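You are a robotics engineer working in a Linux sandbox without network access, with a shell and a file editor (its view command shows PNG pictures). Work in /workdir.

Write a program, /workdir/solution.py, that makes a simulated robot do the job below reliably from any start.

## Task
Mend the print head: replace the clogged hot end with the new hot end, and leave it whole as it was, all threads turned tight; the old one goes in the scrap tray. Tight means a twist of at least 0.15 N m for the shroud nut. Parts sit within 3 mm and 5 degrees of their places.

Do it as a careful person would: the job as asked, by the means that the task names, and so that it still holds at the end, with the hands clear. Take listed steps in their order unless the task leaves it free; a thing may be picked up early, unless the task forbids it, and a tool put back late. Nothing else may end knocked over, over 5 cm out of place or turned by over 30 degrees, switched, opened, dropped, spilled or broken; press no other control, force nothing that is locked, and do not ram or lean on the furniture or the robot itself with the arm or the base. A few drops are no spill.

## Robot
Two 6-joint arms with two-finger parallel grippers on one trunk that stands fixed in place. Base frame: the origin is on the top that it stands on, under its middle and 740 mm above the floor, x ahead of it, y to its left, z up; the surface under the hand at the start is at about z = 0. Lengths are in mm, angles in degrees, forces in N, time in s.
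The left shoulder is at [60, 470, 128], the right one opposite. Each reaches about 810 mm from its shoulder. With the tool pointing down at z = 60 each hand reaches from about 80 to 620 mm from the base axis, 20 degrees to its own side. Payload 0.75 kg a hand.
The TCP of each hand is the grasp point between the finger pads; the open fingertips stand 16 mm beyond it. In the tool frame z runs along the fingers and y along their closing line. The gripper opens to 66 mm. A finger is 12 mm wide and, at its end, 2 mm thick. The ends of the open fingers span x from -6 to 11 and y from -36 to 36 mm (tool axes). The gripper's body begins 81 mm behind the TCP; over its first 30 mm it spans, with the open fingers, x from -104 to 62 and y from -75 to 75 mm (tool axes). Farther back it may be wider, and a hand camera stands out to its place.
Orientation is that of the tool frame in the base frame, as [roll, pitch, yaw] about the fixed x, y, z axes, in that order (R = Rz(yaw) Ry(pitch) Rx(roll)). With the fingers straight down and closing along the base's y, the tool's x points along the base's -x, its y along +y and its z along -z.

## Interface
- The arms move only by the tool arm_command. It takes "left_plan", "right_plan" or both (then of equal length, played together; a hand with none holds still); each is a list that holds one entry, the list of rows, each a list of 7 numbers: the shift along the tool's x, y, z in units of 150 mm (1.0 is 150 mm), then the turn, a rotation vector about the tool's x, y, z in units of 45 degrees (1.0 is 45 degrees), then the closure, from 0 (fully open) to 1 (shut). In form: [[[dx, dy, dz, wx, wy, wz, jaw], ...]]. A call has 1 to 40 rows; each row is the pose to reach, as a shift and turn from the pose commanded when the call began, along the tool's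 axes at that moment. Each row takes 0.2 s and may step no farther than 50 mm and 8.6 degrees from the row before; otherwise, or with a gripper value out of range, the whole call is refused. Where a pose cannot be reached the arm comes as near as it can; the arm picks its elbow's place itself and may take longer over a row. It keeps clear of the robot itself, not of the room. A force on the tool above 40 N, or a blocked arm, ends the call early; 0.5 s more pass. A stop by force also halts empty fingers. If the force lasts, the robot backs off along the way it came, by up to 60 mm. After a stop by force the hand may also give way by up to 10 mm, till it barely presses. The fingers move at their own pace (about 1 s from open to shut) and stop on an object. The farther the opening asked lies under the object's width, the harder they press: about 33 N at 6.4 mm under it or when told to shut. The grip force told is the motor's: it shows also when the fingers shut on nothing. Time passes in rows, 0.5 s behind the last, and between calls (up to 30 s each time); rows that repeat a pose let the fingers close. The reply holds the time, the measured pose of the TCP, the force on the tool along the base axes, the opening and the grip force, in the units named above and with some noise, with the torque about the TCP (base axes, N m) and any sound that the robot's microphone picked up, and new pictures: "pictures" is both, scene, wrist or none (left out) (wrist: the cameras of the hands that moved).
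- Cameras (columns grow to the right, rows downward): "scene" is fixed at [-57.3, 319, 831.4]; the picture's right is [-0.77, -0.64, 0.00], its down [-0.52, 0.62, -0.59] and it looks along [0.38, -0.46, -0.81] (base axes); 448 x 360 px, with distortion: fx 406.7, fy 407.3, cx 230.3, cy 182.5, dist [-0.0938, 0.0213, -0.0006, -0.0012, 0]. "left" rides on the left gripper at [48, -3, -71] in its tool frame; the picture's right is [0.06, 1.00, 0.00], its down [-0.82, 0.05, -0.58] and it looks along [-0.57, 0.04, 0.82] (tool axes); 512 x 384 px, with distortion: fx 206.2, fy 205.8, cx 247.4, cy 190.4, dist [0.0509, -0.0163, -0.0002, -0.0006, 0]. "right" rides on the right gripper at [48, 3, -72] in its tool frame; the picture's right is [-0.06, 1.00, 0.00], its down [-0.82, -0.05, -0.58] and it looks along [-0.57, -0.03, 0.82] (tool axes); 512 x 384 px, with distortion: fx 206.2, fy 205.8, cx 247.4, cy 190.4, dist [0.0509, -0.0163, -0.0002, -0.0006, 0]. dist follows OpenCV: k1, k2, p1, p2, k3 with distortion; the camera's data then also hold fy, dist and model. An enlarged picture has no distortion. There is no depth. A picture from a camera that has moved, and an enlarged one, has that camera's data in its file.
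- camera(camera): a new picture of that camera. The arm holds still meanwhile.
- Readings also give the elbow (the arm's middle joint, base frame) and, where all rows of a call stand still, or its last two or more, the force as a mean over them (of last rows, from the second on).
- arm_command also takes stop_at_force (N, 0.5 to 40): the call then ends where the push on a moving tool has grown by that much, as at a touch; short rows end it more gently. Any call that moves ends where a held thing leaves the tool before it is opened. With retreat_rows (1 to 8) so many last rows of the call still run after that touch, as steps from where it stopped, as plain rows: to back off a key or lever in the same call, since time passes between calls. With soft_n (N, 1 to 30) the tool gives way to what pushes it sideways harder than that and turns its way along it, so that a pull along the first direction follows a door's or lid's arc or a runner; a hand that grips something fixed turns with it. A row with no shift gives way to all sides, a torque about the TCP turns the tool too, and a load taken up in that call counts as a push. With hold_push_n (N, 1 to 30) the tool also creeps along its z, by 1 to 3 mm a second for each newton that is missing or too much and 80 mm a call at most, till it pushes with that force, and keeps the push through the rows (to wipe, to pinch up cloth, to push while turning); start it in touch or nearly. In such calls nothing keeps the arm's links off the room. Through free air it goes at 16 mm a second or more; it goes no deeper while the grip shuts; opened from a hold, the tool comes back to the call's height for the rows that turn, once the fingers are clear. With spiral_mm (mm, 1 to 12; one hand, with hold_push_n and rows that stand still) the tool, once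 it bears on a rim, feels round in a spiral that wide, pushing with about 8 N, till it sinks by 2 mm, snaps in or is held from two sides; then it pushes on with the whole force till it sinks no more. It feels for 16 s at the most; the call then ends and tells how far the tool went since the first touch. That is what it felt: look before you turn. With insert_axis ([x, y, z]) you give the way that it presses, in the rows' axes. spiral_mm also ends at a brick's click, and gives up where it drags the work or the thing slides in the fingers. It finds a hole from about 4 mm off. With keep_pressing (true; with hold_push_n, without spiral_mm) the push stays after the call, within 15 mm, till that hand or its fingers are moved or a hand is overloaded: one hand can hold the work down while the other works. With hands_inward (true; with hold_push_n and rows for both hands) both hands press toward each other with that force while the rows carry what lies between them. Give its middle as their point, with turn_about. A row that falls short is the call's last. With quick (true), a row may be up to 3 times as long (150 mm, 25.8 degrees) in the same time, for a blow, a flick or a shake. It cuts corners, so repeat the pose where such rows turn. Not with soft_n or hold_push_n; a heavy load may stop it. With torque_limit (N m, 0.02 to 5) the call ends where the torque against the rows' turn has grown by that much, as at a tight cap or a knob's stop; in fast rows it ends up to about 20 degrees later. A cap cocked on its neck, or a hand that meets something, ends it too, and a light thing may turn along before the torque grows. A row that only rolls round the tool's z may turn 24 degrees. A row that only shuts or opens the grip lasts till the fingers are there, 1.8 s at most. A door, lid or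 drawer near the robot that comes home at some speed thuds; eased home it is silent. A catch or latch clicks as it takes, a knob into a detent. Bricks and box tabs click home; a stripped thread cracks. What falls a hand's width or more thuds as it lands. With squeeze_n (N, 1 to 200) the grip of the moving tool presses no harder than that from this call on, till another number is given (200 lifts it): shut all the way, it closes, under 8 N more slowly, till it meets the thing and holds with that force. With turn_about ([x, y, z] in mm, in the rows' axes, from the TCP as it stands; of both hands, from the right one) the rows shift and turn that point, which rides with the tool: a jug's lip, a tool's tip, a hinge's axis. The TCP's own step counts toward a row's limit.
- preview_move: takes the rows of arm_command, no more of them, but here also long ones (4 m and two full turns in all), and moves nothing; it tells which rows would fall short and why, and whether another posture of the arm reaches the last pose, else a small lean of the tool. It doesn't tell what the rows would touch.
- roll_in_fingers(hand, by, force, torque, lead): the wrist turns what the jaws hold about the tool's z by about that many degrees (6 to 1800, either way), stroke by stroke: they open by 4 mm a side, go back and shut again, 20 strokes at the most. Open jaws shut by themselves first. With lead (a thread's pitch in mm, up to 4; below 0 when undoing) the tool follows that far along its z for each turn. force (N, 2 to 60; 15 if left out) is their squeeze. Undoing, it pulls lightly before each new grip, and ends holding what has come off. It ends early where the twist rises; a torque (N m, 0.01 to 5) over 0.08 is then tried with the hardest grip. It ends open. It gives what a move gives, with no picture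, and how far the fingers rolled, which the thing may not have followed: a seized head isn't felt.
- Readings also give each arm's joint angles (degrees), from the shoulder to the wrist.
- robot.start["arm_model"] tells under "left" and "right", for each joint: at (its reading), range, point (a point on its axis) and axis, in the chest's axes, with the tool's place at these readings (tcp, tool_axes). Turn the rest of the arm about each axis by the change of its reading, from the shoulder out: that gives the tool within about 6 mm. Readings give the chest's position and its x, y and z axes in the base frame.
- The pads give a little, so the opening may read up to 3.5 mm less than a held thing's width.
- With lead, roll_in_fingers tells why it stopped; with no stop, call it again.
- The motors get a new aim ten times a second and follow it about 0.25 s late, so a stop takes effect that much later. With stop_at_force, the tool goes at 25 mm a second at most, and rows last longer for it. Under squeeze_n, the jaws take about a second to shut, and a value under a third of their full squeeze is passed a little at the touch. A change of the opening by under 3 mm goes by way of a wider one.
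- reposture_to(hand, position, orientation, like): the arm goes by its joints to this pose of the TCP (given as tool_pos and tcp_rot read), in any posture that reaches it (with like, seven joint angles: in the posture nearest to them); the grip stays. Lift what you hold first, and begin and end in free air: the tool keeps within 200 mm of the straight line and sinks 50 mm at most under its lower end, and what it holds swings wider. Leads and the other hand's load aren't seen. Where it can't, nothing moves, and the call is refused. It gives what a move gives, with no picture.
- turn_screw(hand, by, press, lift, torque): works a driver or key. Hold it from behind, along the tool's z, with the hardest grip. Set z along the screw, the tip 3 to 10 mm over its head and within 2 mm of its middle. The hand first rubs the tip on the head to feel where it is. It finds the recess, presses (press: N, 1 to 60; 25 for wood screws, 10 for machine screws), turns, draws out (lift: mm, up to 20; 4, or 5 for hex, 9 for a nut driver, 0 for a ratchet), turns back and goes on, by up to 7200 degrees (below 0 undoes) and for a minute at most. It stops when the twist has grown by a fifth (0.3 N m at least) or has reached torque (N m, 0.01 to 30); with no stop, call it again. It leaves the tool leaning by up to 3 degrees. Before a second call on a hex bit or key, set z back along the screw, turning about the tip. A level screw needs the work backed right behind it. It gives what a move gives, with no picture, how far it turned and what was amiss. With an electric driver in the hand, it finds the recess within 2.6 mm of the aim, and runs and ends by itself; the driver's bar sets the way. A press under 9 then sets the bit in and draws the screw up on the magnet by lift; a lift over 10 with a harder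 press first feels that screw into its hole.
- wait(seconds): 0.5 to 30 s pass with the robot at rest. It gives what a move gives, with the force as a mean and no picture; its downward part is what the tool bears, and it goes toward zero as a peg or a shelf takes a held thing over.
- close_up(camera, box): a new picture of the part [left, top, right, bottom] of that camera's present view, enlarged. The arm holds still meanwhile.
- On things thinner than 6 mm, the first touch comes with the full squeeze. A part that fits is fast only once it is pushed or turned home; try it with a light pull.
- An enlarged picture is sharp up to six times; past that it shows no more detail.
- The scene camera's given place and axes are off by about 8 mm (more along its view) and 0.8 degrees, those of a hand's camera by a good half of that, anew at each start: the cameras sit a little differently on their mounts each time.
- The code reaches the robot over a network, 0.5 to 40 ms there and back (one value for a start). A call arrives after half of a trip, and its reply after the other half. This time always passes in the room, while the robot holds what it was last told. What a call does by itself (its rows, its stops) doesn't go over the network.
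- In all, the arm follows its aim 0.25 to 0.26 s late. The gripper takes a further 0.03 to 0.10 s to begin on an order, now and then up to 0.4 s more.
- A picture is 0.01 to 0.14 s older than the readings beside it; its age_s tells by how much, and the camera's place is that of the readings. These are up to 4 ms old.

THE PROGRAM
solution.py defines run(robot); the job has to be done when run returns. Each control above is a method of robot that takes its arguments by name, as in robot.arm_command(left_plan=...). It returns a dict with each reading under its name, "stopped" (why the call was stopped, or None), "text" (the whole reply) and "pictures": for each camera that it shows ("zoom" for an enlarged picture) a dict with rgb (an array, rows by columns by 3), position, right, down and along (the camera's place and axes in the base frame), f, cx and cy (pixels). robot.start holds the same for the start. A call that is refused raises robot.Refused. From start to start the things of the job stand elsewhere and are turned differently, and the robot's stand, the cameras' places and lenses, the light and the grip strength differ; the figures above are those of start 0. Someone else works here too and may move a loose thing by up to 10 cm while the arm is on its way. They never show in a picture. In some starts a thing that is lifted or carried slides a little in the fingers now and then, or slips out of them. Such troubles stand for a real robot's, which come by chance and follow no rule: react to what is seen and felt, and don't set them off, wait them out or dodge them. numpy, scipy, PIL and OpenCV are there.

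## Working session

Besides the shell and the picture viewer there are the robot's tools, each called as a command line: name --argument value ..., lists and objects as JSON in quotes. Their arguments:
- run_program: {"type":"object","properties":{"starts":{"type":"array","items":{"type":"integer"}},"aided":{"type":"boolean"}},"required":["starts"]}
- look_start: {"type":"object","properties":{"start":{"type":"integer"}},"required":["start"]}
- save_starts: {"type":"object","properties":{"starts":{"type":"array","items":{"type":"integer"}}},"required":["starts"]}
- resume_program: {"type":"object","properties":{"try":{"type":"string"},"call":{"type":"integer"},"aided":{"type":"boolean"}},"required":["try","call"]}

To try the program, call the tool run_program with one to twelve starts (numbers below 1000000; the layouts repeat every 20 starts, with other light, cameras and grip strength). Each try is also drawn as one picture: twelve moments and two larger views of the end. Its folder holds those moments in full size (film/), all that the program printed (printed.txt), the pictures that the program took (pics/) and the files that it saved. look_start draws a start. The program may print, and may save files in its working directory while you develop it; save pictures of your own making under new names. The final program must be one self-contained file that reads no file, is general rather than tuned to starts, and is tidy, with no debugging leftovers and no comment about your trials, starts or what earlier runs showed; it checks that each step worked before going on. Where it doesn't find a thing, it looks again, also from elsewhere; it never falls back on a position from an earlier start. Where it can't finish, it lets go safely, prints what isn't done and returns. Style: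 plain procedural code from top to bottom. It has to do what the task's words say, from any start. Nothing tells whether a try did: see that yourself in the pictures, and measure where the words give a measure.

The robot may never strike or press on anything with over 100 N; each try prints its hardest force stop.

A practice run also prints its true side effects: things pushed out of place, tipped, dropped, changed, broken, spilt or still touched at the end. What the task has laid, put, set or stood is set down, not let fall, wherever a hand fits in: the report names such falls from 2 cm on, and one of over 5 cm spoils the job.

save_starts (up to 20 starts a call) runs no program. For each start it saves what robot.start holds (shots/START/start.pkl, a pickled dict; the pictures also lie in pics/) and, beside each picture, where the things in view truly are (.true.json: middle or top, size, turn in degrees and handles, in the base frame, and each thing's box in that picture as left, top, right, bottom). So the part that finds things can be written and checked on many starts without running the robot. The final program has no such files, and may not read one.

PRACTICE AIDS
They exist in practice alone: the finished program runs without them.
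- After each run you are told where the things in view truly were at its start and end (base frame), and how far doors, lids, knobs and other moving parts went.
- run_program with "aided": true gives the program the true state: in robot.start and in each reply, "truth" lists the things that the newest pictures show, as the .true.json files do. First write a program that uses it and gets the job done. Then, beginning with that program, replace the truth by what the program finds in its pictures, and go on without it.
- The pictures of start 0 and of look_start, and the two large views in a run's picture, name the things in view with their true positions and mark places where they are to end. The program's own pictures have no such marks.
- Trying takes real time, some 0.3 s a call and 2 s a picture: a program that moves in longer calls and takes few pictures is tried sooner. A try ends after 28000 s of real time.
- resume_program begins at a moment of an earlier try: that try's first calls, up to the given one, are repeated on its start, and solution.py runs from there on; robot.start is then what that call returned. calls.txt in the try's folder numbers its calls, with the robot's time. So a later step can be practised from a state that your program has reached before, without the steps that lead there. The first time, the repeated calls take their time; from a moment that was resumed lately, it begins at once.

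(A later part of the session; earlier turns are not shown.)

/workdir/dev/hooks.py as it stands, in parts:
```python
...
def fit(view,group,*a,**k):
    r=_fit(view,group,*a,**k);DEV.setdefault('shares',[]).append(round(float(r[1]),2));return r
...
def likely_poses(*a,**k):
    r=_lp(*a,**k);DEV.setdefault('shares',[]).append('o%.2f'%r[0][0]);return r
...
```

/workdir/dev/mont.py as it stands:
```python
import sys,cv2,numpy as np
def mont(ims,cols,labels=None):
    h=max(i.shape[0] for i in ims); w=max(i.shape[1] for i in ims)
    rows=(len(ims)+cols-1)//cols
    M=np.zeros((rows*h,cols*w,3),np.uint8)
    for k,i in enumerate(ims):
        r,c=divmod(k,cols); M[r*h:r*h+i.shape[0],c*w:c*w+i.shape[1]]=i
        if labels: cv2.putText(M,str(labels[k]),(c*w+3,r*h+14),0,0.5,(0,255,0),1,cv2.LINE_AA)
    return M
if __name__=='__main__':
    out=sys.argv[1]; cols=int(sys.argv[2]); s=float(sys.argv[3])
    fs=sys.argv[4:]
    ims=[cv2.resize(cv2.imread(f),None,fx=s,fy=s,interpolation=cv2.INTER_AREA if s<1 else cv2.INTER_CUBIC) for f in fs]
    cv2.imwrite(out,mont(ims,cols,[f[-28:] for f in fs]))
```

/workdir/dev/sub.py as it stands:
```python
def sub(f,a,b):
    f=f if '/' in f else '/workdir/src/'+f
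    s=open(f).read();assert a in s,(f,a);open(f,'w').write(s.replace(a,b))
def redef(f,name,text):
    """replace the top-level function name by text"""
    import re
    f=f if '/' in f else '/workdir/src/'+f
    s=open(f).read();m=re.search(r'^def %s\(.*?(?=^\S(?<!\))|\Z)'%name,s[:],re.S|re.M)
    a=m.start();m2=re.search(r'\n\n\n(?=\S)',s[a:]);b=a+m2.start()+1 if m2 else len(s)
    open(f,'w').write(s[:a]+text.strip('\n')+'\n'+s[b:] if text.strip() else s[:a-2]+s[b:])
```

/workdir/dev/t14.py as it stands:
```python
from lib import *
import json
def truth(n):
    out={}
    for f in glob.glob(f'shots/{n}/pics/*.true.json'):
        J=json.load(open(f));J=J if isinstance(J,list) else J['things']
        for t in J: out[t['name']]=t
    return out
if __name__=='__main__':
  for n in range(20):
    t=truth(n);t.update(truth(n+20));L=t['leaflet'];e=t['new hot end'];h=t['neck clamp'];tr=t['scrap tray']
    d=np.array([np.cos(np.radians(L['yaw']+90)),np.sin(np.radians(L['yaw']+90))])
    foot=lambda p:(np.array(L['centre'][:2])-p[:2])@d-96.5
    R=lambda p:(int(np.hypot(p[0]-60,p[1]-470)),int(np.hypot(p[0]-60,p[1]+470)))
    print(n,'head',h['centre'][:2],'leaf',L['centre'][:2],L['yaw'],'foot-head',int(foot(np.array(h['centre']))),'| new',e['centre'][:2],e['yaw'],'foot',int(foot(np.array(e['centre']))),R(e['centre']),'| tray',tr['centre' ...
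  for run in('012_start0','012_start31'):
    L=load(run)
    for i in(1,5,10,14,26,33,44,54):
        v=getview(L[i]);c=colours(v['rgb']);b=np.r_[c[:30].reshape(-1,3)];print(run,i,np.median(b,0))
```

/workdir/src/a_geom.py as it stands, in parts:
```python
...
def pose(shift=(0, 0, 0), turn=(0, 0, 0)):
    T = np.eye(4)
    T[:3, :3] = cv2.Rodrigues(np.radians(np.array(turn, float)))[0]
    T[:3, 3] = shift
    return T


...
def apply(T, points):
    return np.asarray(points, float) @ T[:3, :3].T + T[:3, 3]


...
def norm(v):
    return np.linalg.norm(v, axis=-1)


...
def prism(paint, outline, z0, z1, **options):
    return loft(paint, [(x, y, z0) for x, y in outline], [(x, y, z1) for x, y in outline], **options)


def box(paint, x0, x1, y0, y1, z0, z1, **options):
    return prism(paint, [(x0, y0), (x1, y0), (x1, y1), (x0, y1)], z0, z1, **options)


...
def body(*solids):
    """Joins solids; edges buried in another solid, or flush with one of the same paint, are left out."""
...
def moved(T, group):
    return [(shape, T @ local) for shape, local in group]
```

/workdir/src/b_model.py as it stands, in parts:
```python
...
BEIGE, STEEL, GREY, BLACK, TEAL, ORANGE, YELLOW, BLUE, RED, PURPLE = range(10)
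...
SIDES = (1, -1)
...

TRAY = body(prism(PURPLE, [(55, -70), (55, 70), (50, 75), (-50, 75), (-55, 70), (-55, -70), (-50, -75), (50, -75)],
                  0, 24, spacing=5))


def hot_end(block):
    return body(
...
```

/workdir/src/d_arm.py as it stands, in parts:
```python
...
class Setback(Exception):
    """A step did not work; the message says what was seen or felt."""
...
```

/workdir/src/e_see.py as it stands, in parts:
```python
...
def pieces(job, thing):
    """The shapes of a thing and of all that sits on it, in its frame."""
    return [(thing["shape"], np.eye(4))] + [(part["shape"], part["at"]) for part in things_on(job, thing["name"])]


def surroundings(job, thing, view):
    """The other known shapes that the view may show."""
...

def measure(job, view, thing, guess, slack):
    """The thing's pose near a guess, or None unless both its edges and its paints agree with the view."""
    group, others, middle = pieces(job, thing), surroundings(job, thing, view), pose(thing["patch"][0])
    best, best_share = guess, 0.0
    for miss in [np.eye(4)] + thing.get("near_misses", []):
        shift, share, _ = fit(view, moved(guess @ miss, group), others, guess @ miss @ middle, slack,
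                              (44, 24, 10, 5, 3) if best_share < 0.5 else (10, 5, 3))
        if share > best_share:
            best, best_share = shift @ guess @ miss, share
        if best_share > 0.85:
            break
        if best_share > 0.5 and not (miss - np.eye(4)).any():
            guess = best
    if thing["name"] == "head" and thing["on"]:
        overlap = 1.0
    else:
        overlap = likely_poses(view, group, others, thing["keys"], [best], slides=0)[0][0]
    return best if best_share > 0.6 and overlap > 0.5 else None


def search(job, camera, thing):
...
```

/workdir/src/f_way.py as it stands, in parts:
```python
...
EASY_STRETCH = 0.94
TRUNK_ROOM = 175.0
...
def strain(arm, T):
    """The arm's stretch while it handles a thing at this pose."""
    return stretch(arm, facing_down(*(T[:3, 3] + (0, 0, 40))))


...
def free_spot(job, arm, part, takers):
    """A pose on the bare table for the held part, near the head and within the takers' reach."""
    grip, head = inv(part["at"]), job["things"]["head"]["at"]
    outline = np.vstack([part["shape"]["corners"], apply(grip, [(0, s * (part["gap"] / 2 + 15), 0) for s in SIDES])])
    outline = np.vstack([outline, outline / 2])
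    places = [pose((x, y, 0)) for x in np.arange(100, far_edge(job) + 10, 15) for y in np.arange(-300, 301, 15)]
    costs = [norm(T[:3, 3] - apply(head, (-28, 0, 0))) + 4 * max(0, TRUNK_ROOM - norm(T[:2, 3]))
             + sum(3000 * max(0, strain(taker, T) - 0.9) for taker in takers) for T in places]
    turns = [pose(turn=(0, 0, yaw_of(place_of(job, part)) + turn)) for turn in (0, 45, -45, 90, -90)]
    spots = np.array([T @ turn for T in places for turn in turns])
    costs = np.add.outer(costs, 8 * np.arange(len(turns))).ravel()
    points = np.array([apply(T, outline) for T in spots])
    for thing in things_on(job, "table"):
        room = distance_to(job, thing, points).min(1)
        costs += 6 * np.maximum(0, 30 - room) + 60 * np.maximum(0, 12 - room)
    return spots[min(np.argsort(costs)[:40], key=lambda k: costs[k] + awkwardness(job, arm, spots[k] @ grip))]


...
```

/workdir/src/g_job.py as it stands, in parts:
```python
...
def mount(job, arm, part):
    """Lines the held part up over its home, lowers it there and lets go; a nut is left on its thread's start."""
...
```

```bash
cd /workdir && cat src/g_job.py dev/x6.py dev/hooks.py
```

```text
# ---------------------------------------------------------------- handling the parts

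SQUEEZE = 20
STROKE = 315


def holds(arm, part):
    return part["width"] - 4.5 < arm["opening"] < part["width"] + 2.5


def reach_for(job, arm, part, later=()):
    """Sets the open fingers round a part, looking again on the way down. Returns the tool's pose in its frame."""
    grip = best_grip(job, arm, part, [place_of(job, part), *later])
    travel(job, arm, raised(place_of(job, part) @ grip, 50), FULL_OPENING)
    hover = part["shape"]["corners"][:, 2].max() - part["tips"] + 10
    for step in range(5):
        before = place_of(job, part)
        if part["on"] == "head":
            sight_head(job, arm)
        if not (sight(job, arm, part) if part["on"] == "table" else sight_part(job, arm, part, [1, 1, 2, 1, 1, 8])):
            part.update(on=None if part["on"] == "table" else part["on"])
            raise Setback("the %s isn't where it was" % part["name"])
        change = inv(before) @ place_of(job, part)
        if norm(change[:3, 3]) > 20 or abs(yaw_of(change)) > 25:
            raise Setback("the %s has been moved" % part["name"])
        if step and norm(change[:3, 3]) < 2.5:
            break
        move(arm, raised(place_of(job, part) @ grip, hover), pace=10, gap=part["gap"])
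    target = within_reach(arm, place_of(job, part) @ grip)
    settle(arm, raised(target, hover), within=0.8)
    move(arm, target, pace=6)
    settle(arm, target, within=0.8)
    return grip


def turn_nut(arm, way, gap, **options):
    """Rolls the wrist to the end of its stroke, anticlockwise for way 1. Returns the angle and why it stopped."""
    before = arm["q"][5]
    stopped = roll(arm, way * STROKE / 2 - arm["aim"][5] * roll_sense(arm), gap, **options)
    return abs(arm["q"][5] - before), stopped


def centre_on_nut(job, arm, part, height):
    seat = raised(job["things"]["head"]["at"] @ part["home"], height)
    settle(arm, seat @ grip_of(part, yaw_of(inv(seat) @ hand(arm) @ POINTING_DOWN)), within=0.9)


def unscrew(job, arm, part):
    """Turns the nut till a light pull lifts it."""
    height = part["at"][2, 3] - part["home"][2, 3]
    for _ in range(12):
        turned, stopped = turn_nut(arm, 1, 0)
        height = min(THREAD_LENGTH, height + THREAD_PITCH * turned / 360)
        part["at"] = raised(part["home"], height) @ pose(turn=(0, 0, yaw_of(part["at"]) + turned))
        if stopped or not holds(arm, part):
            raise Setback("the fingers came off the %s" % part["name"])
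        if height > THREAD_LENGTH - 0.8:
            before = hand(arm)
            move(arm, raised(before, 6.5), pace=3, free=False)
            if hand(arm)[2, 3] - before[2, 3] > 3.5:
                part["at"] = raised(part["at"], hand(arm)[2, 3] - before[2, 3])
                return
        turn_nut(arm, -1, part["gap"])
        centre_on_nut(job, arm, part, height)
    raise Setback("the %s doesn't come off" % part["name"])


def look_in_hand(job, arm, part):
    if not (holds(arm, part) and sight_part(job, arm, part, [2, 2, 2, 2, 2, 4])):
        raise Setback("the %s isn't in the fingers as it was" % part["name"])


def pick_up(job, arm, part, later):
    reach_for(job, arm, part, later)
    if part.get("threaded") and part["on"] == "head":
        unscrew(job, arm, part)
    else:
        set_gap(arm, 0)
    if not holds(arm, part):
        raise Setback("the fingers missed the %s" % part["name"])
    lift = 15
    if part["on"] == "head":
        lift = part["home"][2, 3] + part["lead_in"][0][1] + 6 - part["at"][2, 3]
    part.update(at=inv(hand(arm)) @ place_of(job, part), on=arm["name"])
    target = raised(hand(arm), lift)
    move(arm, target, pace=5, free=False)
    if not holds(arm, part) or hand(arm)[2, 3] < target[2, 3] - 8:
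        raise Setback("the %s didn't come along" % part["name"])


def let_go(job, arm, part, holder):
    place = place_of(job, part)
    set_gap(arm, part["gap"])
    if holder == "table":
        part.update(on=holder, at=levelled(place, place[:3, 3]), sure=True)
    else:
        part.update(on=holder, at=inv(job["things"][holder]["at"]) @ place)
    move(arm, raised(hand(arm), 32), pace=8)


def set_down(job, arm, part, spot, holder):
    travel(job, arm, raised(spot, 30) @ inv(part["at"]))
    look_in_hand(job, arm, part)
    move(arm, raised(spot, 10) @ inv(part["at"]), pace=10)
    move(arm, raised(spot, -3) @ inv(part["at"]), pace=4, free=False)
    if place_of(job, part)[2, 3] > spot[2, 3] + 8:
        raise Setback("something lies under the %s" % part["name"])
    let_go(job, arm, part, holder)


def lay_aside(job, arm, part, takers):
    set_down(job, arm, part, free_spot(job, arm, part, takers), "table")
    if not sight(job, arm, part):
        part["on"] = None
        raise Setback("the %s doesn't lie where it was put" % part["name"])


def scrap(job, arm, part):
    tray = job["things"]["tray"]

    def spot():
        return min((tray["at"] @ pose((0, 0, 4), (0, 0, yaw)) for yaw in (90, -90)),
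                   key=lambda T: awkwardness(job, arm, T @ inv(part["at"])))

    for _ in range(4):
        before = tray["at"]
        travel(job, arm, raised(spot(), 70) @ inv(part["at"]))
        if not sight(job, arm, tray):
            tray["on"] = None
            raise Setback("the tray isn't where it was")
        if norm(tray["at"][:3, 3] - before[:3, 3]) < 20:
            break
    set_down(job, arm, part, spot(), "tray")
    if not sight_part(job, arm, part, [3, 3, 3, 1, 1, 4]):
        raise Setback("the %s doesn't lie in the tray" % part["name"])


def misfit(part):
    """How far a part on the head is from its home: sideways, upward and by turn."""
    error = inv(part["home"]) @ part["at"]
    return norm(error[:2, 3]), error[2, 3], tilt_of(error) if part.get("threaded") else norm(turn_of(error))


def mount(job, arm, part):
    """Lines the held part up over its home, lowers it there and lets go; a nut is left on its thread's start."""
    home, rest = job["things"]["head"]["at"] @ part["home"], 0
    if part.get("threaded"):
        home, rest = home @ pose(turn=(0, 0, yaw_of(inv(home) @ place_of(job, part)))), THREAD_LENGTH
        home = min((home @ pose(turn=(0, 0, turn)) for turn in (0, 60, -60)),
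                   key=lambda T: awkwardness(job, arm, T @ inv(part["at"])))
    x, z = part["lead_in"][0]
    travel(job, arm, home @ pose((x, 0, z + 14)) @ inv(part["at"]))
    for x, z in [(x, z + 2)] + part["lead_in"]:
        look_in_hand(job, arm, part)
        sight_head(job, arm)
        settle(arm, home @ pose((x, 0, z)) @ inv(part["at"]), part["at"][:3, 3])
    for z in [z - 12] * (z > 20) + [rest - 4]:
        height = place_of(job, part)[2, 3] - home[2, 3]
        move(arm, raised(hand(arm), z - height), pace=3, free=False)
        if place_of(job, part)[2, 3] - home[2, 3] > z + 6.5:
            raise Setback("the %s doesn't go in" % part["name"])
    let_go(job, arm, part, "head")
    sight_head(job, arm)
    sight_part(job, arm, part, [1, 1, 2, 2, 2, 4])
    aside, height, turn = misfit(part)
    if aside > 2.2 or height > rest + 1.5 or turn > 3.5:
        raise Setback("the %s isn't seated" % part["name"])


def bring(job, part, goal):
    """Takes a part to the table, the tray or the head, by way of the table where one arm can't do it all."""
    while part["on"] != goal:
        for thing in (job["things"].get(goal), part):
            if thing and not thing["on"]:
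                find(job, thing)
        here = place_of(job, part)
        there = job["things"]["tray"]["at"] if goal == "tray" else job["things"]["head"]["at"] @ part["home"]
        arm, taker = nearest_arm(job, here, there), nearest_arm(job, there)
        if part["on"] in job["arms"]:
            arm = job["arms"][part["on"]]
        else:
            arm = arm if strain(arm, here) < EASY_STRETCH else nearest_arm(job, here)
            pick_up(job, arm, part, [there] if goal == "head" and not part.get("threaded") else [])
        if goal == "table" or (arm is not taker and strain(arm, there) > EASY_STRETCH):
            lay_aside(job, arm, part, [arm, taker])
        elif goal == "tray":
            scrap(job, arm, part)
        else:
            mount(job, arm, part)


def back_off(job):
    """After a setback: notes what has left the fingers, frees an empty hand and lifts both clear."""
    for arm in job["arms"].values():
        for part in things_on(job, arm["name"]):
            if not holds(arm, part):
                part.update(at=place_of(job, part), on=None)
        if arm["gap"] == 0 and not things_on(job, arm["name"]):
            set_gap(arm, min(FULL_OPENING, arm["opening"] + 12))
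        if hand(arm)[2, 3] < 110:
            move(arm, raised(hand(arm), 115 - hand(arm)[2, 3]), pace=8, free=False)


def persist(job, step, *arguments):
    for attempts_left in range(5, -1, -1):
        try:
            return step(job, *arguments)
        except Setback as setback:
            if not attempts_left:
                raise
            print("Trying again: %s." % setback)
            back_off(job)


def make_job(robot):
    things = {name: dict(thing, name=name, on=None, at=np.eye(4), sure=False) for name, thing in THINGS.items()}
    return {"robot": robot, "things": things, "scene shift": np.eye(4),
            "arms": {name: make_arm(robot, name) for name in ("left", "right")}}


def survey(job):
    """Calibrates the hand cameras and finds the print head, the new hot end and the tray."""
    things, head = job["things"], job["things"]["head"]
    for arm in job["arms"].values():
        set_gap(arm, FULL_OPENING, squeeze_n=SQUEEZE)
        for yaw in (0, 40, -40):
            move(arm, resting_pose(arm) @ pose(turn=(0, 0, yaw)), pace=34)
            if calibrate_camera(job, arm):
                break
    for name in COVERS + ["clogged hot end"]:
        things[name].update(on="head", at=things[name]["home"])
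    find(job, head)
    if "from afar" in head:
        job["scene shift"] = head["at"] @ inv(head["from afar"])
    for arm in sorted(job["arms"].values(), key=lambda arm: strain(arm, head["at"])):
        travel(job, arm, facing_down(*(apply(head["at"], (-70, 0, 150)) + (0, 50 * side_of(arm), 0))))
        seen = search(job, arm["name"], head)
        if seen is not None:
            arm["bias"] = solve(arm, head["at"] @ inv(seen) @ hand(arm), arm["q"] + arm["bias"]) - arm["q"]
    find(job, things["tray"])
    find(job, things["new hot end"])


COVERS = ["right nut", "left nut", "shroud", "fan", "clamp"]
@guarded
def run(robot):
    job=make_job(robot);T=job['things']
    survey(job)
    for n,g in [(n,'table') for n in COVERS]+[('clogged hot end','tray'),('new hot end','head')]+[(n,'head') for n in COVERS[::-1]]:
        ck(job,n+' '+g);persist(job,bring,T[n],g)
    ck(job,'end')

# ======================= development hooks (not part of the final program)
import pickle as _pk, time as _time, traceback as _tb, sys as _sys
np.set_printoptions(precision=2,suppress=True,linewidth=220)
DEV=dict(log=[],last={},f=None,n=0,arms={})
def note(*a):
    if DEV['f'] is None: DEV['f']=open('notes.txt','w')
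    print('[%d %.0fs]'%(DEV['n'],DEV['last'].get('clock',0)),*a,file=DEV['f'],flush=True)
def p6(T): return '%s %s'%(T[:3,3].round(1),turn_of(T).round(1))
def h6(arm): return p6(hand(arm)@POINTING_DOWN)
class Spy:
    def __init__(s,r): s.r=r; s.start=r.start; s.Refused=r.Refused; DEV['last']=dict(r.start); DEV['log']=[]; DEV['n']=0; DEV['f']=None
    def __getattr__(s,n):
        def f(**k):
            r=getattr(s.r,n)(**k); DEV['n']+=1
            DEV['last'].update({a:b for a,b in r.items() if a not in('pictures','text')})
            for c,p in (r.get('pictures') or {}).items():
                DEV['log'].append(dict(cam=k.get('camera',c),box=k.get('box'),call=DEV['n'],tag=_sys._getframe(2).f_code.co_name,pic={a:b for a,b in p.items() if a!='rgb'},truth=r.get('truth'),state={a:b for a,b in DEV['last'].items() if a not in('pictures','text','arm_model','truth')}))
                cv2.imwrite('s%03d.png'%(len(DEV['log'])-1),p['rgb'][:,:,::-1])
            if r.get('stopped'): note('STOP',n,r['stopped'],'|',r['text'][:200].replace('\n','; '))
            for l in r['text'].split('\n'):
                if 'sound' in l or 'hear' in l: note('SOUND',l)
            return r
        return f
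def dump(): _pk.dump(DEV['log'],open('log.pkl','wb'))
def ft(arm): return 'F%s T%s op %s ff %s'%tuple(DEV['last'][arm['name']+k] for k in('_wrist_force','_torque','_opening','_finger_force'))
def guarded(fn):
    def run(robot):
        try: fn(Spy(robot))
        except Exception: note(_tb.format_exc()); print(_tb.format_exc()[-200:])
        dump()
    return run
def checkpoint(tag,state):
    def strip(x):
        if isinstance(x,dict): return {k:strip(v) for k,v in x.items() if k not in('robot','shape','rgb')}
        if isinstance(x,list): return [strip(v) for v in x]
        return x
    note('CHECKPOINT',tag);_pk.dump((DEV['n'],strip(state)),open('ck_%s.pkl'%tag.replace(' ','_'),'wb'))
def tr(n): return [(t['centre'],t['yaw'],t['tilt']) for t in DEV['last'].get('truth') or [] if n in t['name'] and 'centre' in t]
def _wrap(name,show):
    f=globals()[name]
    def g(*a,**k):
        try: r=f(*a,**k)
        except Setback as e:
            note('!!',name,e); raise
        try: note(name,show(r,*a,**k))
        except Exception as e: note(name,'?',repr(e))
        return r
    globals()[name]=g
_fit=fit
def fit(view,group,*a,**k):
    r=_fit(view,group,*a,**k);DEV.setdefault('shares',[]).append(round(float(r[1]),2));return r
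_lp=likely_poses
def likely_poses(*a,**k):
    r=_lp(*a,**k);DEV.setdefault('shares',[]).append('o%.2f'%r[0][0]);return r
def _sh(): return ' '.join(map(str,DEV.pop('shares',[])))
def _me(r,job,view,thing,guess,slack):
    DEV['log'][-1].setdefault('meas',[]).append(dict(name=thing['name'],guess=guess,slack=slack,seen=r))
    d=None if r is None else inv(guess@pose(thing['patch'][0]))@r@pose(thing['patch'][0])
    return '#%d %s(%s) %s -> %s'%(len(DEV['log'])-1,thing['name'],thing['on'],_sh(),'NONE' if r is None else p6(d))
def _state(job): return dict(things={n:{k:t[k] for k in t if k not in THINGS[n]} for n,t in job['things'].items()},arms={n:{k:v for k,v in a.items() if k!='robot'} for n,a in job['arms'].items()},rest={k:v for k,v in job.items() if k not in('robot','things','arms')})
def restore(job,st):
    for n in st['things']: job['things'][n].update(st['things'][n])
    for n in st['arms']: job['arms'][n].update(st['arms'][n])
    job.update(st['rest'])
_look=look
def look(job,camera,*a,**k):
    v=_look(job,camera,*a,**k);DEV['log'][-1].update(tag=_sys._getframe(1).f_code.co_name,T=v['T'],job=_pk.loads(_pk.dumps(_state(job))));return v
def ck(job,tag):
    note('CHECKPOINT',tag);_pk.dump((DEV['n'],_state(job)),open('ck_%03d.pkl'%DEV['n'],'wb'));dump()
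_wrap('measure',_me)
_wrap('calibrate_camera',lambda r,job,arm:'%s %s %s'%(r,_sh(),p6(arm['mount'])))
_wrap('find',lambda r,job,t:'%s %s bias %s'%(t['name'],p6(t['at']),[a['bias'] for a in job['arms'].values()]))
_wrap('move',lambda r,arm,*T,**k:'%s %s err %s %s'%(arm['name'][0],h6(arm),(hand(arm)[:3,3]-T[-1][:3,3]).round(1),ft(arm) if k.get('free') is False else ''))
_wrap('settle',lambda r,arm,T,point=(0,0,16),**k:'err %s %s'%((apply(hand(arm),point)-apply(T,point)).round(1),turn_of(hand(arm)@inv(T)).round(1)))
_wrap('roll',lambda r,arm,angle,gap,*a,**k:'%.0f q6 %.1f %s %s'%(angle,arm['q'][5],h6(arm),ft(arm)))
for _n in('pick_up','lay_aside','scrap','mount'): _wrap(_n,lambda r,job,arm,p,*a:'=== %s %s on %s %s'%(arm['name'],p['name'],p['on'],p6(p['at'] if p['on']!='head' else inv(p['home'])@p['at'])))
```

```bash
cd /workdir && cat dev/mock.py dev/lib.py dev/sub.py dev/mv.py build.sh; ls runs
```

```text
"""Kinematic stand-in for the robot, to catch logic errors offline: python dev/mock.py START [events]"""
import os,sys
os.environ['OMP_NUM_THREADS']='1';os.environ['OPENBLAS_NUM_THREADS']='1'
os.chdir('/workdir')
from lib import *
from t14 import truth
LOBE=body(prism(ORANGE,ring(10.44+.45*np.cos(np.arange(48)*np.pi/3),count=48)[[-2,-1,0,1,2,22,23,24,25,26]],4.4,13.6),prism(ORANGE,ring(10.05,count=24),4.4,13.6))
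class Mock:
    class Refused(Exception): pass
    def __init__(s,n,events=None):
        s.start=pickle.load(open(f'shots/{n}/start.pkl','rb'));s.start.pop('truth',None);t=truth(n);t.update(truth((n+20)%40));s.rng=np.random.default_rng(n)
        s.H=pose((*t['neck clamp']['centre'][:2],0));s.clock=0;s.events=events;s.n=0
        s.T={k:s.H@v['home'] for k,v in THINGS.items() if 'home' in v};s.T['head']=s.H
        e=t['new hot end'];s.T['new hot end']=pose(e['centre'],(0,0,e['yaw']+90))@pose((4,0,-11))
        e=t['scrap tray'];s.T['tray']=pose((*e['centre'][:2],0),(0,0,e['yaw']))
        s.arm={k:make_arm(s,k) for k in('left','right')};s.th={'left nut':0.,'right nut':0.}
        for a in s.arm.values(): a.update(bias=s.rng.normal(0,1,6)*[.4,.4,.4,1,1,1],held=None,tq=0.)
    def read(s,stopped=None):
        r=dict(stopped=stopped,text='',clock=s.clock,pictures={})
        for k,a in s.arm.items():
            T=forward(a,a['q'])[0];q=np.zeros(7);q[JOINTS]=a['q']
            r.update({k+'_tool_pos':T[:3,3].tolist(),k+'_tcp_rot':Rotation.from_matrix(T[:3,:3]).as_euler('xyz',degrees=True).tolist(),k+'_joint angles':q.tolist(),k+'_opening':a['opening'],k+'_torque':[0,0,a['tq']],k+'_wrist_force':[0,0,0],k+'_finger_force':0})
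        return r
    def wait(s,seconds): s.clock+=seconds;return s.read()
    def drop(s,a):
        n=a['held'];a['held']=None;T=s.T[n];h=s.H@THINGS[n]['home'];e=inv(h)@T
        if norm(e[:2,3])<3: s.T[n]=h@pose((0,0,min(5,s.th.get(n,0))),(0,0,yaw_of(e) if n in s.th else 0));return
        k=np.abs(T[2,:3]).argmax();up=T[:3,k]*np.sign(T[2,k]);c=apply(T,THINGS[n]['shape']['corners']).mean(0)
        T=pose(c,unit(np.cross(up,(0,0,1)))*np.degrees(np.arccos(min(1,up[2]))))@pose(-c)@T
        z=4*(np.abs((inv(s.T['tray'])@T)[:2,3])<(50,70)).all()-apply(T,THINGS[n]['shape']['corners'])[:,2].min()
        if z<-10 or z>8: print('MOCK fall',n,z)
        s.T[n]=raised(T,z)
    def arm_command(s,torque_limit=None,squeeze_n=None,**k):
        (name,rows),=[(a[:-5],b[0]) for a,b in k.items() if a.endswith('_plan')];a=s.arm[name];B=forward(a,a['aim'])[0];prev=np.eye(4);s.n+=1;stopped=None
        assert 1<=len(rows)<=40
        for r in rows:
            X=pose(np.array(r[:3])*150,np.array(r[3:6])*45);d=inv(prev)@X;prev=X;w=turn_of(d)
            if norm(d[:3,3])>50 or (norm(w)>8.6 and not(norm(w[:2])<.01 and norm(w)<=24.01)): raise s.Refused('row too long %s %s'%(d[:3,3],w))
        for r in rows:
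            X=B@pose(np.array(r[:3])*150,np.array(r[3:6])*45);a['aim']=solve(a,X,a['aim']);s.clock+=.2;before=hand(a)
            if abs(a['aim'][5])>175.5: print('MOCK q6 limit',a['aim'])
            c=a['aim']-a['sag'];a['q']=np.clip(a['q'],c-a['drag'],c+a['drag']);gap=66*(1-r[6])
            if a['held'] and gap>a['opening']: s.drop(a)
            if not a['held']:
                for n,t in THINGS.items():
                    if 'width' not in t: continue
                    c=apply(inv(before)@s.T[n],t['shape']['samples'][:,0]);c=c[(c[:,2]<16)&(np.abs(c[:,0]-3)<(9 if n=="shroud" else 21))]
                    if len(c) and abs(c[:,1].min()+c[:,1].max())<8 and c[:,0].min()<6 and c[:,0].max()>0:
                        w=np.ptp(c[:,1]);w=t['width'] if n=='shroud' or abs(w-t['width'])<3 else w
                        if gap<w<a['opening']: a.update(held=n,G=inv(before)@s.T[n],opening=w-.8);break
                if not a['held']: a['opening']=gap;a['tq']=0.
            if a['held']:
                n=a['held'];T=hand(a)@a['G'];h=s.H@THINGS[n]['home'];e=inv(h)@T
                if n in s.th and norm(e[:2,3])<4 and (e[2,3]<6 or s.th[n]<4.8):
                    s.th[n]=min(5,s.th[n]+.8*yaw_of(hand(a)@inv(before))/360)
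                    if s.th[n]<4.8 or e[2,3]<5:
                        T=raised(T,max(0,s.th[n])-e[2,3]);a['q']=solve(a,T@inv(a['G']),a['q']+a['bias'])-a['bias']
                    a['tq']=max(0,-s.th[n])*8
                    if torque_limit and a['tq']>torque_limit: stopped='torque'
                elif n not in s.th and norm(e[:2,3])<4 and e[2,3]<0:
                    T=raised(T,-e[2,3]);a['q']=solve(a,T@inv(a['G']),a['q']+a['bias'])-a['bias']
                s.T[n]=T
            if s.events: stopped=s.events(s,a) or stopped
            if stopped: break
        s.clock+=.5
        return s.read(stopped)
    def close_up(s,camera,box):
        p=dict(s.start['pictures'][camera]);h,w=p['rgb'].shape[:2];z=w/(box[2]-box[0])
        p.update(f=p['f']*z,cx=(p['cx']-box[0])*z,cy=(p['cy']-box[1])*z);p.pop('dist');v=make_view(p)
        sc=[(THINGS[n]['shape'],T) for n,T in s.T.items()]+[(LOBE,s.T[n]@pose(turn=(0,0,45*k))) for n in s.th for k in range(4)]
        if camera in s.arm: a=s.arm[camera];v['T']=hand(a)@a['mount'];sc.append((fingers(a['opening']),hand(a)))
        eye=v['T'][:3,3];rays=rays_of(v,np.stack(np.meshgrid(np.arange(w),np.arange(h)),-1));D=np.full((h,w),np.inf);C=np.tile(PAINTS[0],(h,w,1))
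        for sh,T in sc:
            o=apply(inv(T),eye)
            for so in sh['solids']:
                px=project(v,apply(T,so['corners']));x0,y0=np.clip(px.min(0),0,(w,h)).astype(int);x1,y1=np.clip(px.max(0)+2,0,(w,h)).astype(int)
                if x1<=x0 or y1<=y0: continue
                sl=rays[y0:y1,x0:x1]@(T[:3,:3]@so['normals'].T)+1e-12;re=(so['offsets']-so['normals']@o)/sl;en=np.where(sl<0,re,0);f=en.argmax(-1);en=en.max(-1)
                hit=(en<np.where(sl>0,re,np.inf).min(-1))&(en<D[y0:y1,x0:x1]);D[y0:y1,x0:x1][hit]=en[hit]
                C[y0:y1,x0:x1][hit]=PAINTS[so['paint']]+np.outer((so['normals']@T[:3,:3].T@(.1,.15,.4))[f[hit]]-.3,(0,0,1))
        g=C[...,2]-(C[...,0]+C[...,1])/3
        p['rgb']=np.clip(cv2.GaussianBlur(np.exp(np.stack([g+C[...,0],g,g+C[...,1]],-1))-15,(0,0),.7),0,255).astype(np.uint8)
        r=s.read();r['pictures']={'zoom':p};return r
if __name__=='__main__':
    n=int(sys.argv[1]);ev=None
    if len(sys.argv)>2: import events;ev=eval('events.'+sys.argv[2])
    m=Mock(n,ev);src=open('solution.py').read();d=f'/tmp/mock{n}';os.system(f'rm -rf {d};mkdir {d}');os.chdir(d);ns={};exec(compile(src,'/workdir/solution.py','exec'),ns);ns['run'](m)
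    print('mock',n,'t %.0f calls %d'%(m.clock,m.n),{k:round(float(norm((inv(m.H@v['home'])@m.T[k])[:3,3])),1) for k,v in THINGS.items() if 'home' in v},'in tray',(inv(m.T['tray'])@m.T['clogged hot end'])[:3,3],m.th)
import glob,pickle,sys,os
sys.path.insert(0,'/workdir/dev')
from mont import mont
for _f in sorted(glob.glob('/workdir/src/[a-y]_*.py')): exec(compile(open(_f).read(),_f,'exec'))
np.set_printoptions(precision=2,suppress=True,linewidth=220)
def load(run):
    d=glob.glob(f'/workdir/runs/{run}*')[0]; L=pickle.load(open(d+'/log.pkl','rb'))
    for i,l in enumerate(L): l['file']=f'{d}/s{i:03d}.png'
    return L
def getview(l):
    p=dict(l['pic']); p['rgb']=cv2.imread(l['file'])[:,:,::-1]
    if 'dist' in p:
        K=np.array([[p['f'],0,p['cx']],[0,p['fy'],p['cy']],[0,0,1]]);K2=K.copy();K2[1,1]=p['f']
        p['rgb']=cv2.undistort(np.ascontiguousarray(p['rgb']),K,np.array(p['dist']),None,K2)
    return make_view(p)
def rpose(r,h):
    T=np.eye(4); T[:3,:3]=Rotation.from_euler('xyz',r[h+'_tcp_rot'],degrees=True).as_matrix(); T[:3,3]=r[h+'_tool_pos']; return T
def overlay(view,group,others=[],s=2,rot=True,gain=1):
    im=cv2.resize(np.clip(255*(view['rgb'][:,:,::-1]/255)**(1/gain),0,255).astype(np.uint8),None,fx=s,fy=s,interpolation=cv2.INTER_CUBIC)
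    m=match_edges(view,group,others,np.eye(4),5) if group else None
    if m is not None:
        g,mer=nearest_peaks(m,np.zeros(len(m['J'])),1.2)
        for p,k in zip(project(view,m['points']),mer):
            q=((p+.5)*s-.5)
            if s>=2: cv2.circle(im,tuple(np.round(q*16).astype(int)),14,(0,255,0) if k>.3 else (255,0,255),-1,cv2.LINE_AA,4)
            else: im[int(round(q[1])),int(round(q[0]))]=(0,255,0) if k>.3 else (255,0,255)
    return cv2.rotate(im,cv2.ROTATE_180) if rot else im
def bundle(items,P,free,reaches=(12,8,6,4,4,4),sig=3.0,verbose=True):
    """items: dicts(view, build(P)->group in object frame, T object pose, others, slack). Refines P[free] and each T."""
    P=dict(P);P0=dict(P);n=len(free)
    for it in items: it.setdefault('T0',it['T'].copy())
    for reach in reaches:
        Ms=[];cache={}
        for it in items:
            b=it['build']
            if b not in cache:
                g=b(P);base=np.vstack([apply(T,s['samples'][:,0]) for s,T in g]);D=[]
                for k in free:
                    g2=b({**P,k:P[k]+1e-4});D.append((np.vstack([apply(T,s['samples'][:,0]) for s,T in g2])-base)/1e-4)
                from scipy.spatial import cKDTree
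                cache[b]=(g,cKDTree(base),np.array(D).reshape(n,len(base),3))
            g,tree,D=cache[b]
            m=match_edges(it['view'],[(s,it['T']@T) for s,T in g],it.get('others',[]),it['T'],reach+1)
            idx=tree.query(apply(inv(it['T']),m['points']))[1]
            m['G']=np.einsum('knc,nc->nk',D[:,idx],m['J'][:,:3]);Ms.append(m)
        N=n+6*len(items);x=np.zeros(N)
        for width in np.geomspace(.6*reach,.3*reach,6):
            A=np.zeros((N,N));bb=np.zeros(N)
            A[:n,:n]+=np.eye(n)/sig**2;bb[:n]-=(np.array([P[k]-P0[k] for k in free])+x[:n])/sig**2
            for j,(m,it) in enumerate(zip(Ms,items)):
                ix=np.r_[np.arange(n),n+6*j+np.arange(6)];J=np.c_[m['G'],m['J']]
                g,mer=nearest_peaks(m,J@x[ix],width);w=mer*m['weights']/max(width,1.5)**2
                A[np.ix_(ix,ix)]+=J.T@(J*w[:,None]);bb[ix]+=J.T@(w*g)
                pr=1/np.array(it.get('slack',[20,20,20,8,8,8]),float)**2;d=inv(it['T0'])@it['T']
                A[ix[n:],ix[n:]]+=pr;bb[ix[n:]]-=pr*(np.r_[d[:3,3],turn_of(d)]+x[ix[n:]])
                it['share']=np.average(np.minimum(1,2*mer),weights=m['weights']);it['rms']=np.sqrt(np.average(g**2,weights=mer+1e-12))
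            x+=np.linalg.solve(A,bb)
        for i,k in enumerate(free): P[k]+=x[i]
        for j,it in enumerate(items): it['T']=it['T']@pose(x[n+6*j:n+6*j+3],x[n+6*j+3:n+6*j+6])
    sd=np.sqrt(np.diag(np.linalg.inv(A)))
    if verbose:
        print(', '.join(f'{k}={P[k]:.2f}' for k in free));print('sd',sd[:n]);print('share',np.array([it['share'] for it in items]));print('rms',np.array([it['rms'] for it in items]))
    return P
def sub(f,a,b):
    f=f if '/' in f else '/workdir/src/'+f
    s=open(f).read();assert a in s,(f,a);open(f,'w').write(s.replace(a,b))
def redef(f,name,text):
    """replace the top-level function name by text"""
    import re
    f=f if '/' in f else '/workdir/src/'+f
    s=open(f).read();m=re.search(r'^def %s\(.*?(?=^\S(?<!\))|\Z)'%name,s[:],re.S|re.M)
    a=m.start();m2=re.search(r'\n\n\n(?=\S)',s[a:]);b=a+m2.start()+1 if m2 else len(s)
    open(f,'w').write(s[:a]+text.strip('\n')+'\n'+s[b:] if text.strip() else s[:a-2]+s[b:])
import cv2,glob,sys
sys.path.insert(0,'dev')
from mont import mont
run=sys.argv[1]; cols=int(sys.argv[2]); ids=[]
for a in sys.argv[3:]:
    if '-' in a: x,y=a.split('-'); ids+=range(int(x),int(y)+1)
    else: ids.append(int(a))
d=glob.glob(f'runs/{run}*')[0]
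ims=[cv2.rotate(cv2.imread(glob.glob(f'{d}/**/s{i:03d}.png',recursive=True)[0]),cv2.ROTATE_180) for i in ids]
cv2.imwrite('dev/m1.png',mont(ims,cols,ids))
#!/bin/bash
cd /workdir; cat src/[a-y]_*.py dev/hooks.py dev/$1.py > solution.py; python -c "import ast;ast.parse(open('solution.py').read());exec(open('solution.py').read())"
002_start0
003_start0
005_start0
005_start31
006_start0
007_start0
007_start20
007_start40
008_start0
009_start0
010_start0
011_start0
012_start0
012_start31
013_start0
013_start12
013_start18
013_start5
```

View /workdir/start0/pics/000_scene.png

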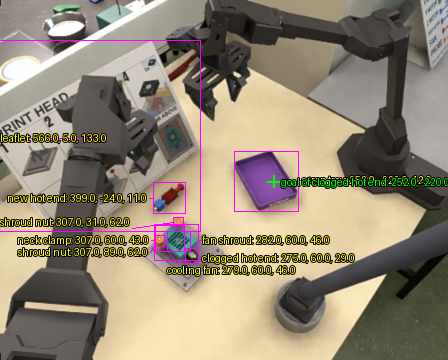

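```bash
cd /workdir && cat > /tmp/e1.py <<'EOF'
import sys;sys.path.insert(0,'dev')
from sub import *
sub('b_model.py','''TRAY = body(prism(PURPLE, [(55, -70), (55, 70), (50, 75), (-50, 75), (-55, 70), (-55, -70), (-50, -75), (50, -75)],
                  0, 24, spacing=5))''','''TRAY = body(
    prism(PURPLE, [(55, -70), (55, 70), (50, 75), (-50, 75), (-55, 70), (-55, -70), (-50, -75), (50, -75)], 0, 4,
          spacing=5),
    *[box(PURPLE, 52 * s, 55 * s, -71, 71, 0, 24, spacing=5) for s in SIDES],
    *[box(PURPLE, -52, 52, 72 * s, 75 * s, 0, 24, spacing=5) for s in SIDES])''')
redef('e_see.py','measure','''
def measure(job, view, thing, guess, slack):
    """The thing's pose near a guess, or None unless both its edges and its paints agree with the view."""
    group, others, middle = pieces(job, thing), surroundings(job, thing, view), pose(thing["patch"][0])
    near, far = (16, 8, 5, 3), (44, 24, 10, 5, 3)
    best, best_share = guess, 0.0
    for miss, reaches in [(None, near), (None, far)] + [(miss, None) for miss in thing.get("near_misses", [])]:
        start = guess if miss is None else (best if best_share > 0.5 else guess) @ miss
        shift, share, _ = fit(view, moved(start, group), others, start @ middle, slack,
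                              reaches or (near if best_share > 0.5 else far))
        if share > best_share:
            best, best_share = shift @ start, share
        if best_share > 0.85:
            break
    if thing["name"] == "head" and thing["on"]:
        overlap = 1.0
    else:
        overlap = likely_poses(view, group, others, thing["keys"], [best], slides=0)[0][0]
    return best if best_share > 0.6 and overlap > 0.5 else None
''')
sub('f_way.py','''    costs = [norm(T[:3, 3] - apply(head, (-28, 0, 0))) + 4 * max(0, TRUNK_ROOM - norm(T[:2, 3]))
             + sum(3000 * max(0, strain(taker, T) - 0.9) for taker in takers) for T in places]''','''    strains = np.array([max(strain(taker, T) for taker in takers) for T in places])
    costs = [norm(T[:3, 3] - apply(head, (-28, 0, 0))) + 4 * max(0, TRUNK_ROOM - norm(T[:2, 3])) for T in places]
    costs += 500 * np.maximum(strains, 0.7) + 3000 * np.maximum(0, strains - 0.9) + 3000 * (strains > EASY_STRETCH - 0.01)''')
sub('g_job.py','''    while part["on"] != goal:
        for thing in''','''    for _ in range(4):
        if part["on"] == goal:
            return
        for thing in''')
sub('g_job.py','''        else:
            mount(job, arm, part)
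''','''        else:
            mount(job, arm, part)
    raise Setback("the %s is out of reach" % part["name"])
''')
EOF
python /tmp/e1.py && ./build.sh x6 && (cd dev; (timeout 500 python mock.py 0 > /tmp/m0.txt 2>&1 &); timeout 500 python mock.py 17 > /tmp/m17.txt 2>&1; sleep 15; cat /tmp/m0.txt /tmp/m17.txt)
```

```text
mock 0 t 501 calls 209 {'left nut': 5.0, 'right nut': 5.0, 'shroud': 0.0, 'fan': 0.0, 'clamp': 0.0, 'clogged hot end': 281.8, 'new hot end': 0.0} in tray [ 0.18 -0.11  3.9 ] {'left nut': np.float64(4.999993219578079), 'right nut': np.float64(4.9999971971716715)}
Trying again: the clogged hot end doesn't lie in the tray.
MOCK fall clamp -39.20340637761342
Trying again: the left camera can't make out the print head.
Trying again: the left camera can't make out the print head.
Trying again: the fan isn't in the fingers as it was.
Trying again: the fan isn't in the fingers as it was.
Trying again: the fan isn't in the fingers as it was.
~~~~^^^^^^^^^^^^^^^^
  File "/workdir/solution.py", line 958, in look_in_hand
    raise Setback("the %s isn't in the fingers as it was" % part["name"])
Setback: the fan isn't in the fingers as it was

mock 17 t 418 calls 167 {'left nut': 141.2, 'right nut': 152.1, 'shroud': 161.5, 'fan': 36.9, 'clamp': 35.4, 'clogged hot end': 237.8, 'new hot end': 0.0} in tray [0.27 0.51 3.9 ] {'left nut': 5, 'right nut': 5}
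```

```bash
cd /workdir && grep -n -B6 -A3 '!!' /tmp/mock17/notes.txt | cut -c1-200 | head -90
```

```text
200-[177 313s] move r [150.5 -92.2  58. ] [  0.   -0.  128.4] err [ 0. -0. -0.] 
201-[178 313s] measure #57 clogged hot end(right) 0.96 o0.91 -> [-0.4  0.2 -0.8] [-0. -0. -0.]
202-[179 314s] move r [150.7 -92.7  38.8] [  0.   -0.  128.4] err [-0.  0. -0.] 
203-[180 316s] move r [150.7 -92.7  25.8] [  0.   -0.  128.4] err [-0.  0. -0.] F[0, 0, 0] T[0, 0, 0.0] op 21.2 ff 0
204-[182 319s] move r [150.7 -92.7  57.8] [  0.   -0.  128.4] err [ 0. -0. -0.] 
205-[183 319s] measure #58 clogged hot end(tray) 0.69 0.7 0.05 0.05 o0.45 -> NONE
206:[183 319s] !! scrap the clogged hot end doesn't lie in the tray
207-[184 321s] move r [150.7 -92.7 115. ] [  0.   -0.  128.4] err [ 0. -0. -0.] F[0, 0, 0] T[0, 0, 0.0] op 33.0 ff 0
208-[184 321s] CHECKPOINT new hot end head
209-[185 327s] move r [ 210. -370.  200.] [ 0. -0. -0.] err [-0. -0. -0.] 
--
269-[233 392s] settle err [ 0.2 -0.1  0.1] [-0.  0.  0.]
270-[235 395s] move l [369.8 221.6  33.1] [  -0.    -0.1 -134.5] err [ 0.1 -0.1  0. ] F[0, 0, 0] T[0, 0, 0.0] op 39.2 ff 0
271-[235 395s] pick_up === left fan on left [ 3.4 -0.2 18.1] [-180.   -0.    0.]
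272-[236 399s] move l [318.1  65.4  87.1] [  -0.    -0.  -179.6] err [-0.1  0.1  0.1] 
273-[237 399s] measure #79 fan(left) 1.0 o0.96 -> [-0.4 -0.  -0.3] [ 0.1 -0.  -0. ]
274-[238 399s] measure #80 head(table) 0.56 0.56 0.34 0.07 0.07 0.23 0.06 0.04 -> NONE
275:[238 399s] !! mount the left camera can't make out the print head
276-[239 401s] move l [318.   65.5 115.1] [  -0.    -0.  -179.6] err [-0.1  0.1  0.1] F[0, 0, 0] T[0, 0, 0.0] op 39.2 ff 0
277-[240 403s] move l [318.4  65.5  87.4] [  -0.1   -0.1 -179.6] err [-0.1  0.1  0.1] 
278-[241 403s] measure #81 fan(left) 0.6 0.61 o0.53 -> [-5.  -0.3 -8.7] [ 0.3 -1.1 -0.2]
279-[242 403s] measure #82 head(table) 0.5 0.5 0.32 0.05 0.11 0.21 0.11 0.06 -> NONE
280:[242 403s] !! mount the left camera can't make out the print head
281-[243 405s] move l [318.4  65.6 115.1] [  -0.1   -0.1 -179.6] err [-0.1  0.1  0.1] F[0, 0, 0] T[0, 0, 0.0] op 39.2 ff 0
282-[244 407s] move l [324.2  66.   96.1] [  -1.8   -0.6 -179.4] err [-0.1  0.1  0.2] 
283-[245 407s] measure #83 fan(left) 0.17 0.04 o0.00 -> NONE
284:[245 407s] !! mount the fan isn't in the fingers as it was
285-[246 409s] move l [324.1  66.1 115.1] [  -1.9   -0.6 -179.4] err [-0.1  0.1  0.1] F[0, 0, 0] T[0, 0, 0.0] op 39.2 ff 0
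286-[247 411s] move l [324.2  66.   96.1] [  -1.8   -0.6 -179.4] err [-0.1  0.1  0.2] 
287-[248 411s] measure #84 fan(left) 0.17 0.04 o0.00 -> NONE
288:[248 411s] !! mount the fan isn't in the fingers as it was
289-[249 412s] move l [324.1  66.1 115.1] [  -1.9   -0.6 -179.4] err [-0.1  0.1  0.1] F[0, 0, 0] T[0, 0, 0.0] op 39.2 ff 0
290-[250 414s] move l [324.2  66.   96.1] [  -1.8   -0.6 -179.4] err [-0.1  0.1  0.2] 
291-[251 414s] measure #85 fan(left) 0.17 0.04 o0.00 -> NONE
292:[251 414s] !! mount the fan isn't in the fingers as it was
293-[252 416s] move l [324.1  66.1 115.1] [  -1.9   -0.6 -179.4] err [-0.1  0.1  0.1] F[0, 0, 0] T[0, 0, 0.0] op 39.2 ff 0
294-[253 418s] move l [324.2  66.   96.1] [  -1.8   -0.6 -179.4] err [-0.1  0.1  0.2] 
295-[254 418s] measure #86 fan(left) 0.17 0.04 o0.00 -> NONE
296:[254 418s] !! mount the fan isn't in the fingers as it was
297-[254 418s] Traceback (most recent call last):
298-  File "/workdir/solution.py", line 1164, in run
299-    try: fn(Spy(robot))
```

```bash
cd /workdir && sed -n 236,262p /tmp/mock17/notes.txt | cut -c1-170; python dev/mont.py dev/m1.png 3 0.7 /tmp/mock17/s058.png /tmp/mock17/s07[0-6].png /tmp/mock17/s080.png
```

```text
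[208 359s] mount === left new hot end on head [ 0.3 -1.1 -1.3] [0.7 1.3 0. ]
[208 359s] CHECKPOINT clamp head
[209 364s] move l [295.3 250.9  71.8] [  0.   -0.  -89.6] err [ 0.  -0.1 -0.2] 
[210 364s] measure #69 clamp(table) 1.0 o0.98 -> [ 3.4 -4.2 -1.1] [0.5 0.4 0. ]
[211 365s] move l [299.2 246.2  41.7] [  0.   -0.  -89.5] err [ 0.1 -0.1 -0.2] 
[212 365s] measure #70 clamp(table) 1.0 o0.99 -> [ 0.6 -0.1  0.1] [0.1 0.4 0.1]
[212 365s] settle err [-0.6  0.  -0.4] [-0.1 -0.5 -0.1]
[213 367s] move l [300.  246.   21.8] [  0.   -0.  -89.5] err [ 0.1 -0.2 -0.2] 
[213 367s] settle err [ 0.1 -0.2 -0.2] [-0. -0.  0.]
[215 370s] move l [300.1 246.   36.7] [  0.   -0.  -89.5] err [ 0.1 -0.1 -0.1] F[0, 0, 0] T[0, 0, 0.0] op 13.2 ff 0
[215 370s] pick_up === left clamp on left [ 3.7 -0.1 21.8] [-127.3 -127.3   -0. ]
[216 374s] move l [352.1  62.2 109.7] [  0.   -0.  -89.6] err [-0.2  0.1  0.2] 
[217 374s] measure #71 clamp(left) 1.0 o0.96 -> [ 0.2 -0.4 -0.2] [ 0.1  0.5 -0. ]
[218 374s] measure #72 head(table) 0.86 -> [ 0.2 -2.3  2.2] [-0.5 -0.5 -0.1]
[219 376s] move l [351.9  62.6  97.8] [  0.3  -0.5 -89.6] err [-0.2  0.1  0.1] 
[219 376s] settle err [-0.2  0.1  0.1] [ 0. -0. -0.]
[220 376s] measure #73 clamp(left) 0.72 0.71 o0.66 -> [ 0.3 -2.6 -6.2] [-0.7  0.2 -0.1]
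[221 376s] measure #74 head(table) 0.82 0.82 0.24 0.34 0.33 0.32 0.34 0.33 -> [ 0.2 -0.  -0.1] [ 0.   0.1 -0. ]
[222 377s] move l [351.5  64.8 102. ] [  1.   -0.  -89.6] err [-0.1  0.1  0.2] 
[222 377s] settle err [-0.2 -0.1  0.2] [ 0. -0. -0.]
[223 379s] move l [351.5  64.9  90.1] [  1.   -0.  -89.6] err [-0.1  0.   0.3] F[0, 0, 0] T[0, 0, 0.0] op 13.2 ff 0
[224 382s] move l [351.4  64.8  59.6] [  1.   -0.1 -89.6] err [-0.1 -0.   0.3] F[0, 0, 0] T[0, 0, 0.0] op 13.2 ff 0
[226 385s] move l [351.4  64.9  91.8] [  1.   -0.1 -89.6] err [0.  0.1 0.3] 
[227 385s] measure #75 head(table) 0.69 0.69 0.26 0.28 0.28 0.25 0.27 0.25 -> [ 0.2 -0.2 -0.4] [0.4 0.3 0.1]
[228 385s] measure #76 clamp(head) 0.0 0.0 o0.00 -> NONE
[228 385s] mount === left clamp on head [-0.3 -0.1 -3.7] [-0. -0. -0.]
[228 385s] CHECKPOINT fan head
```

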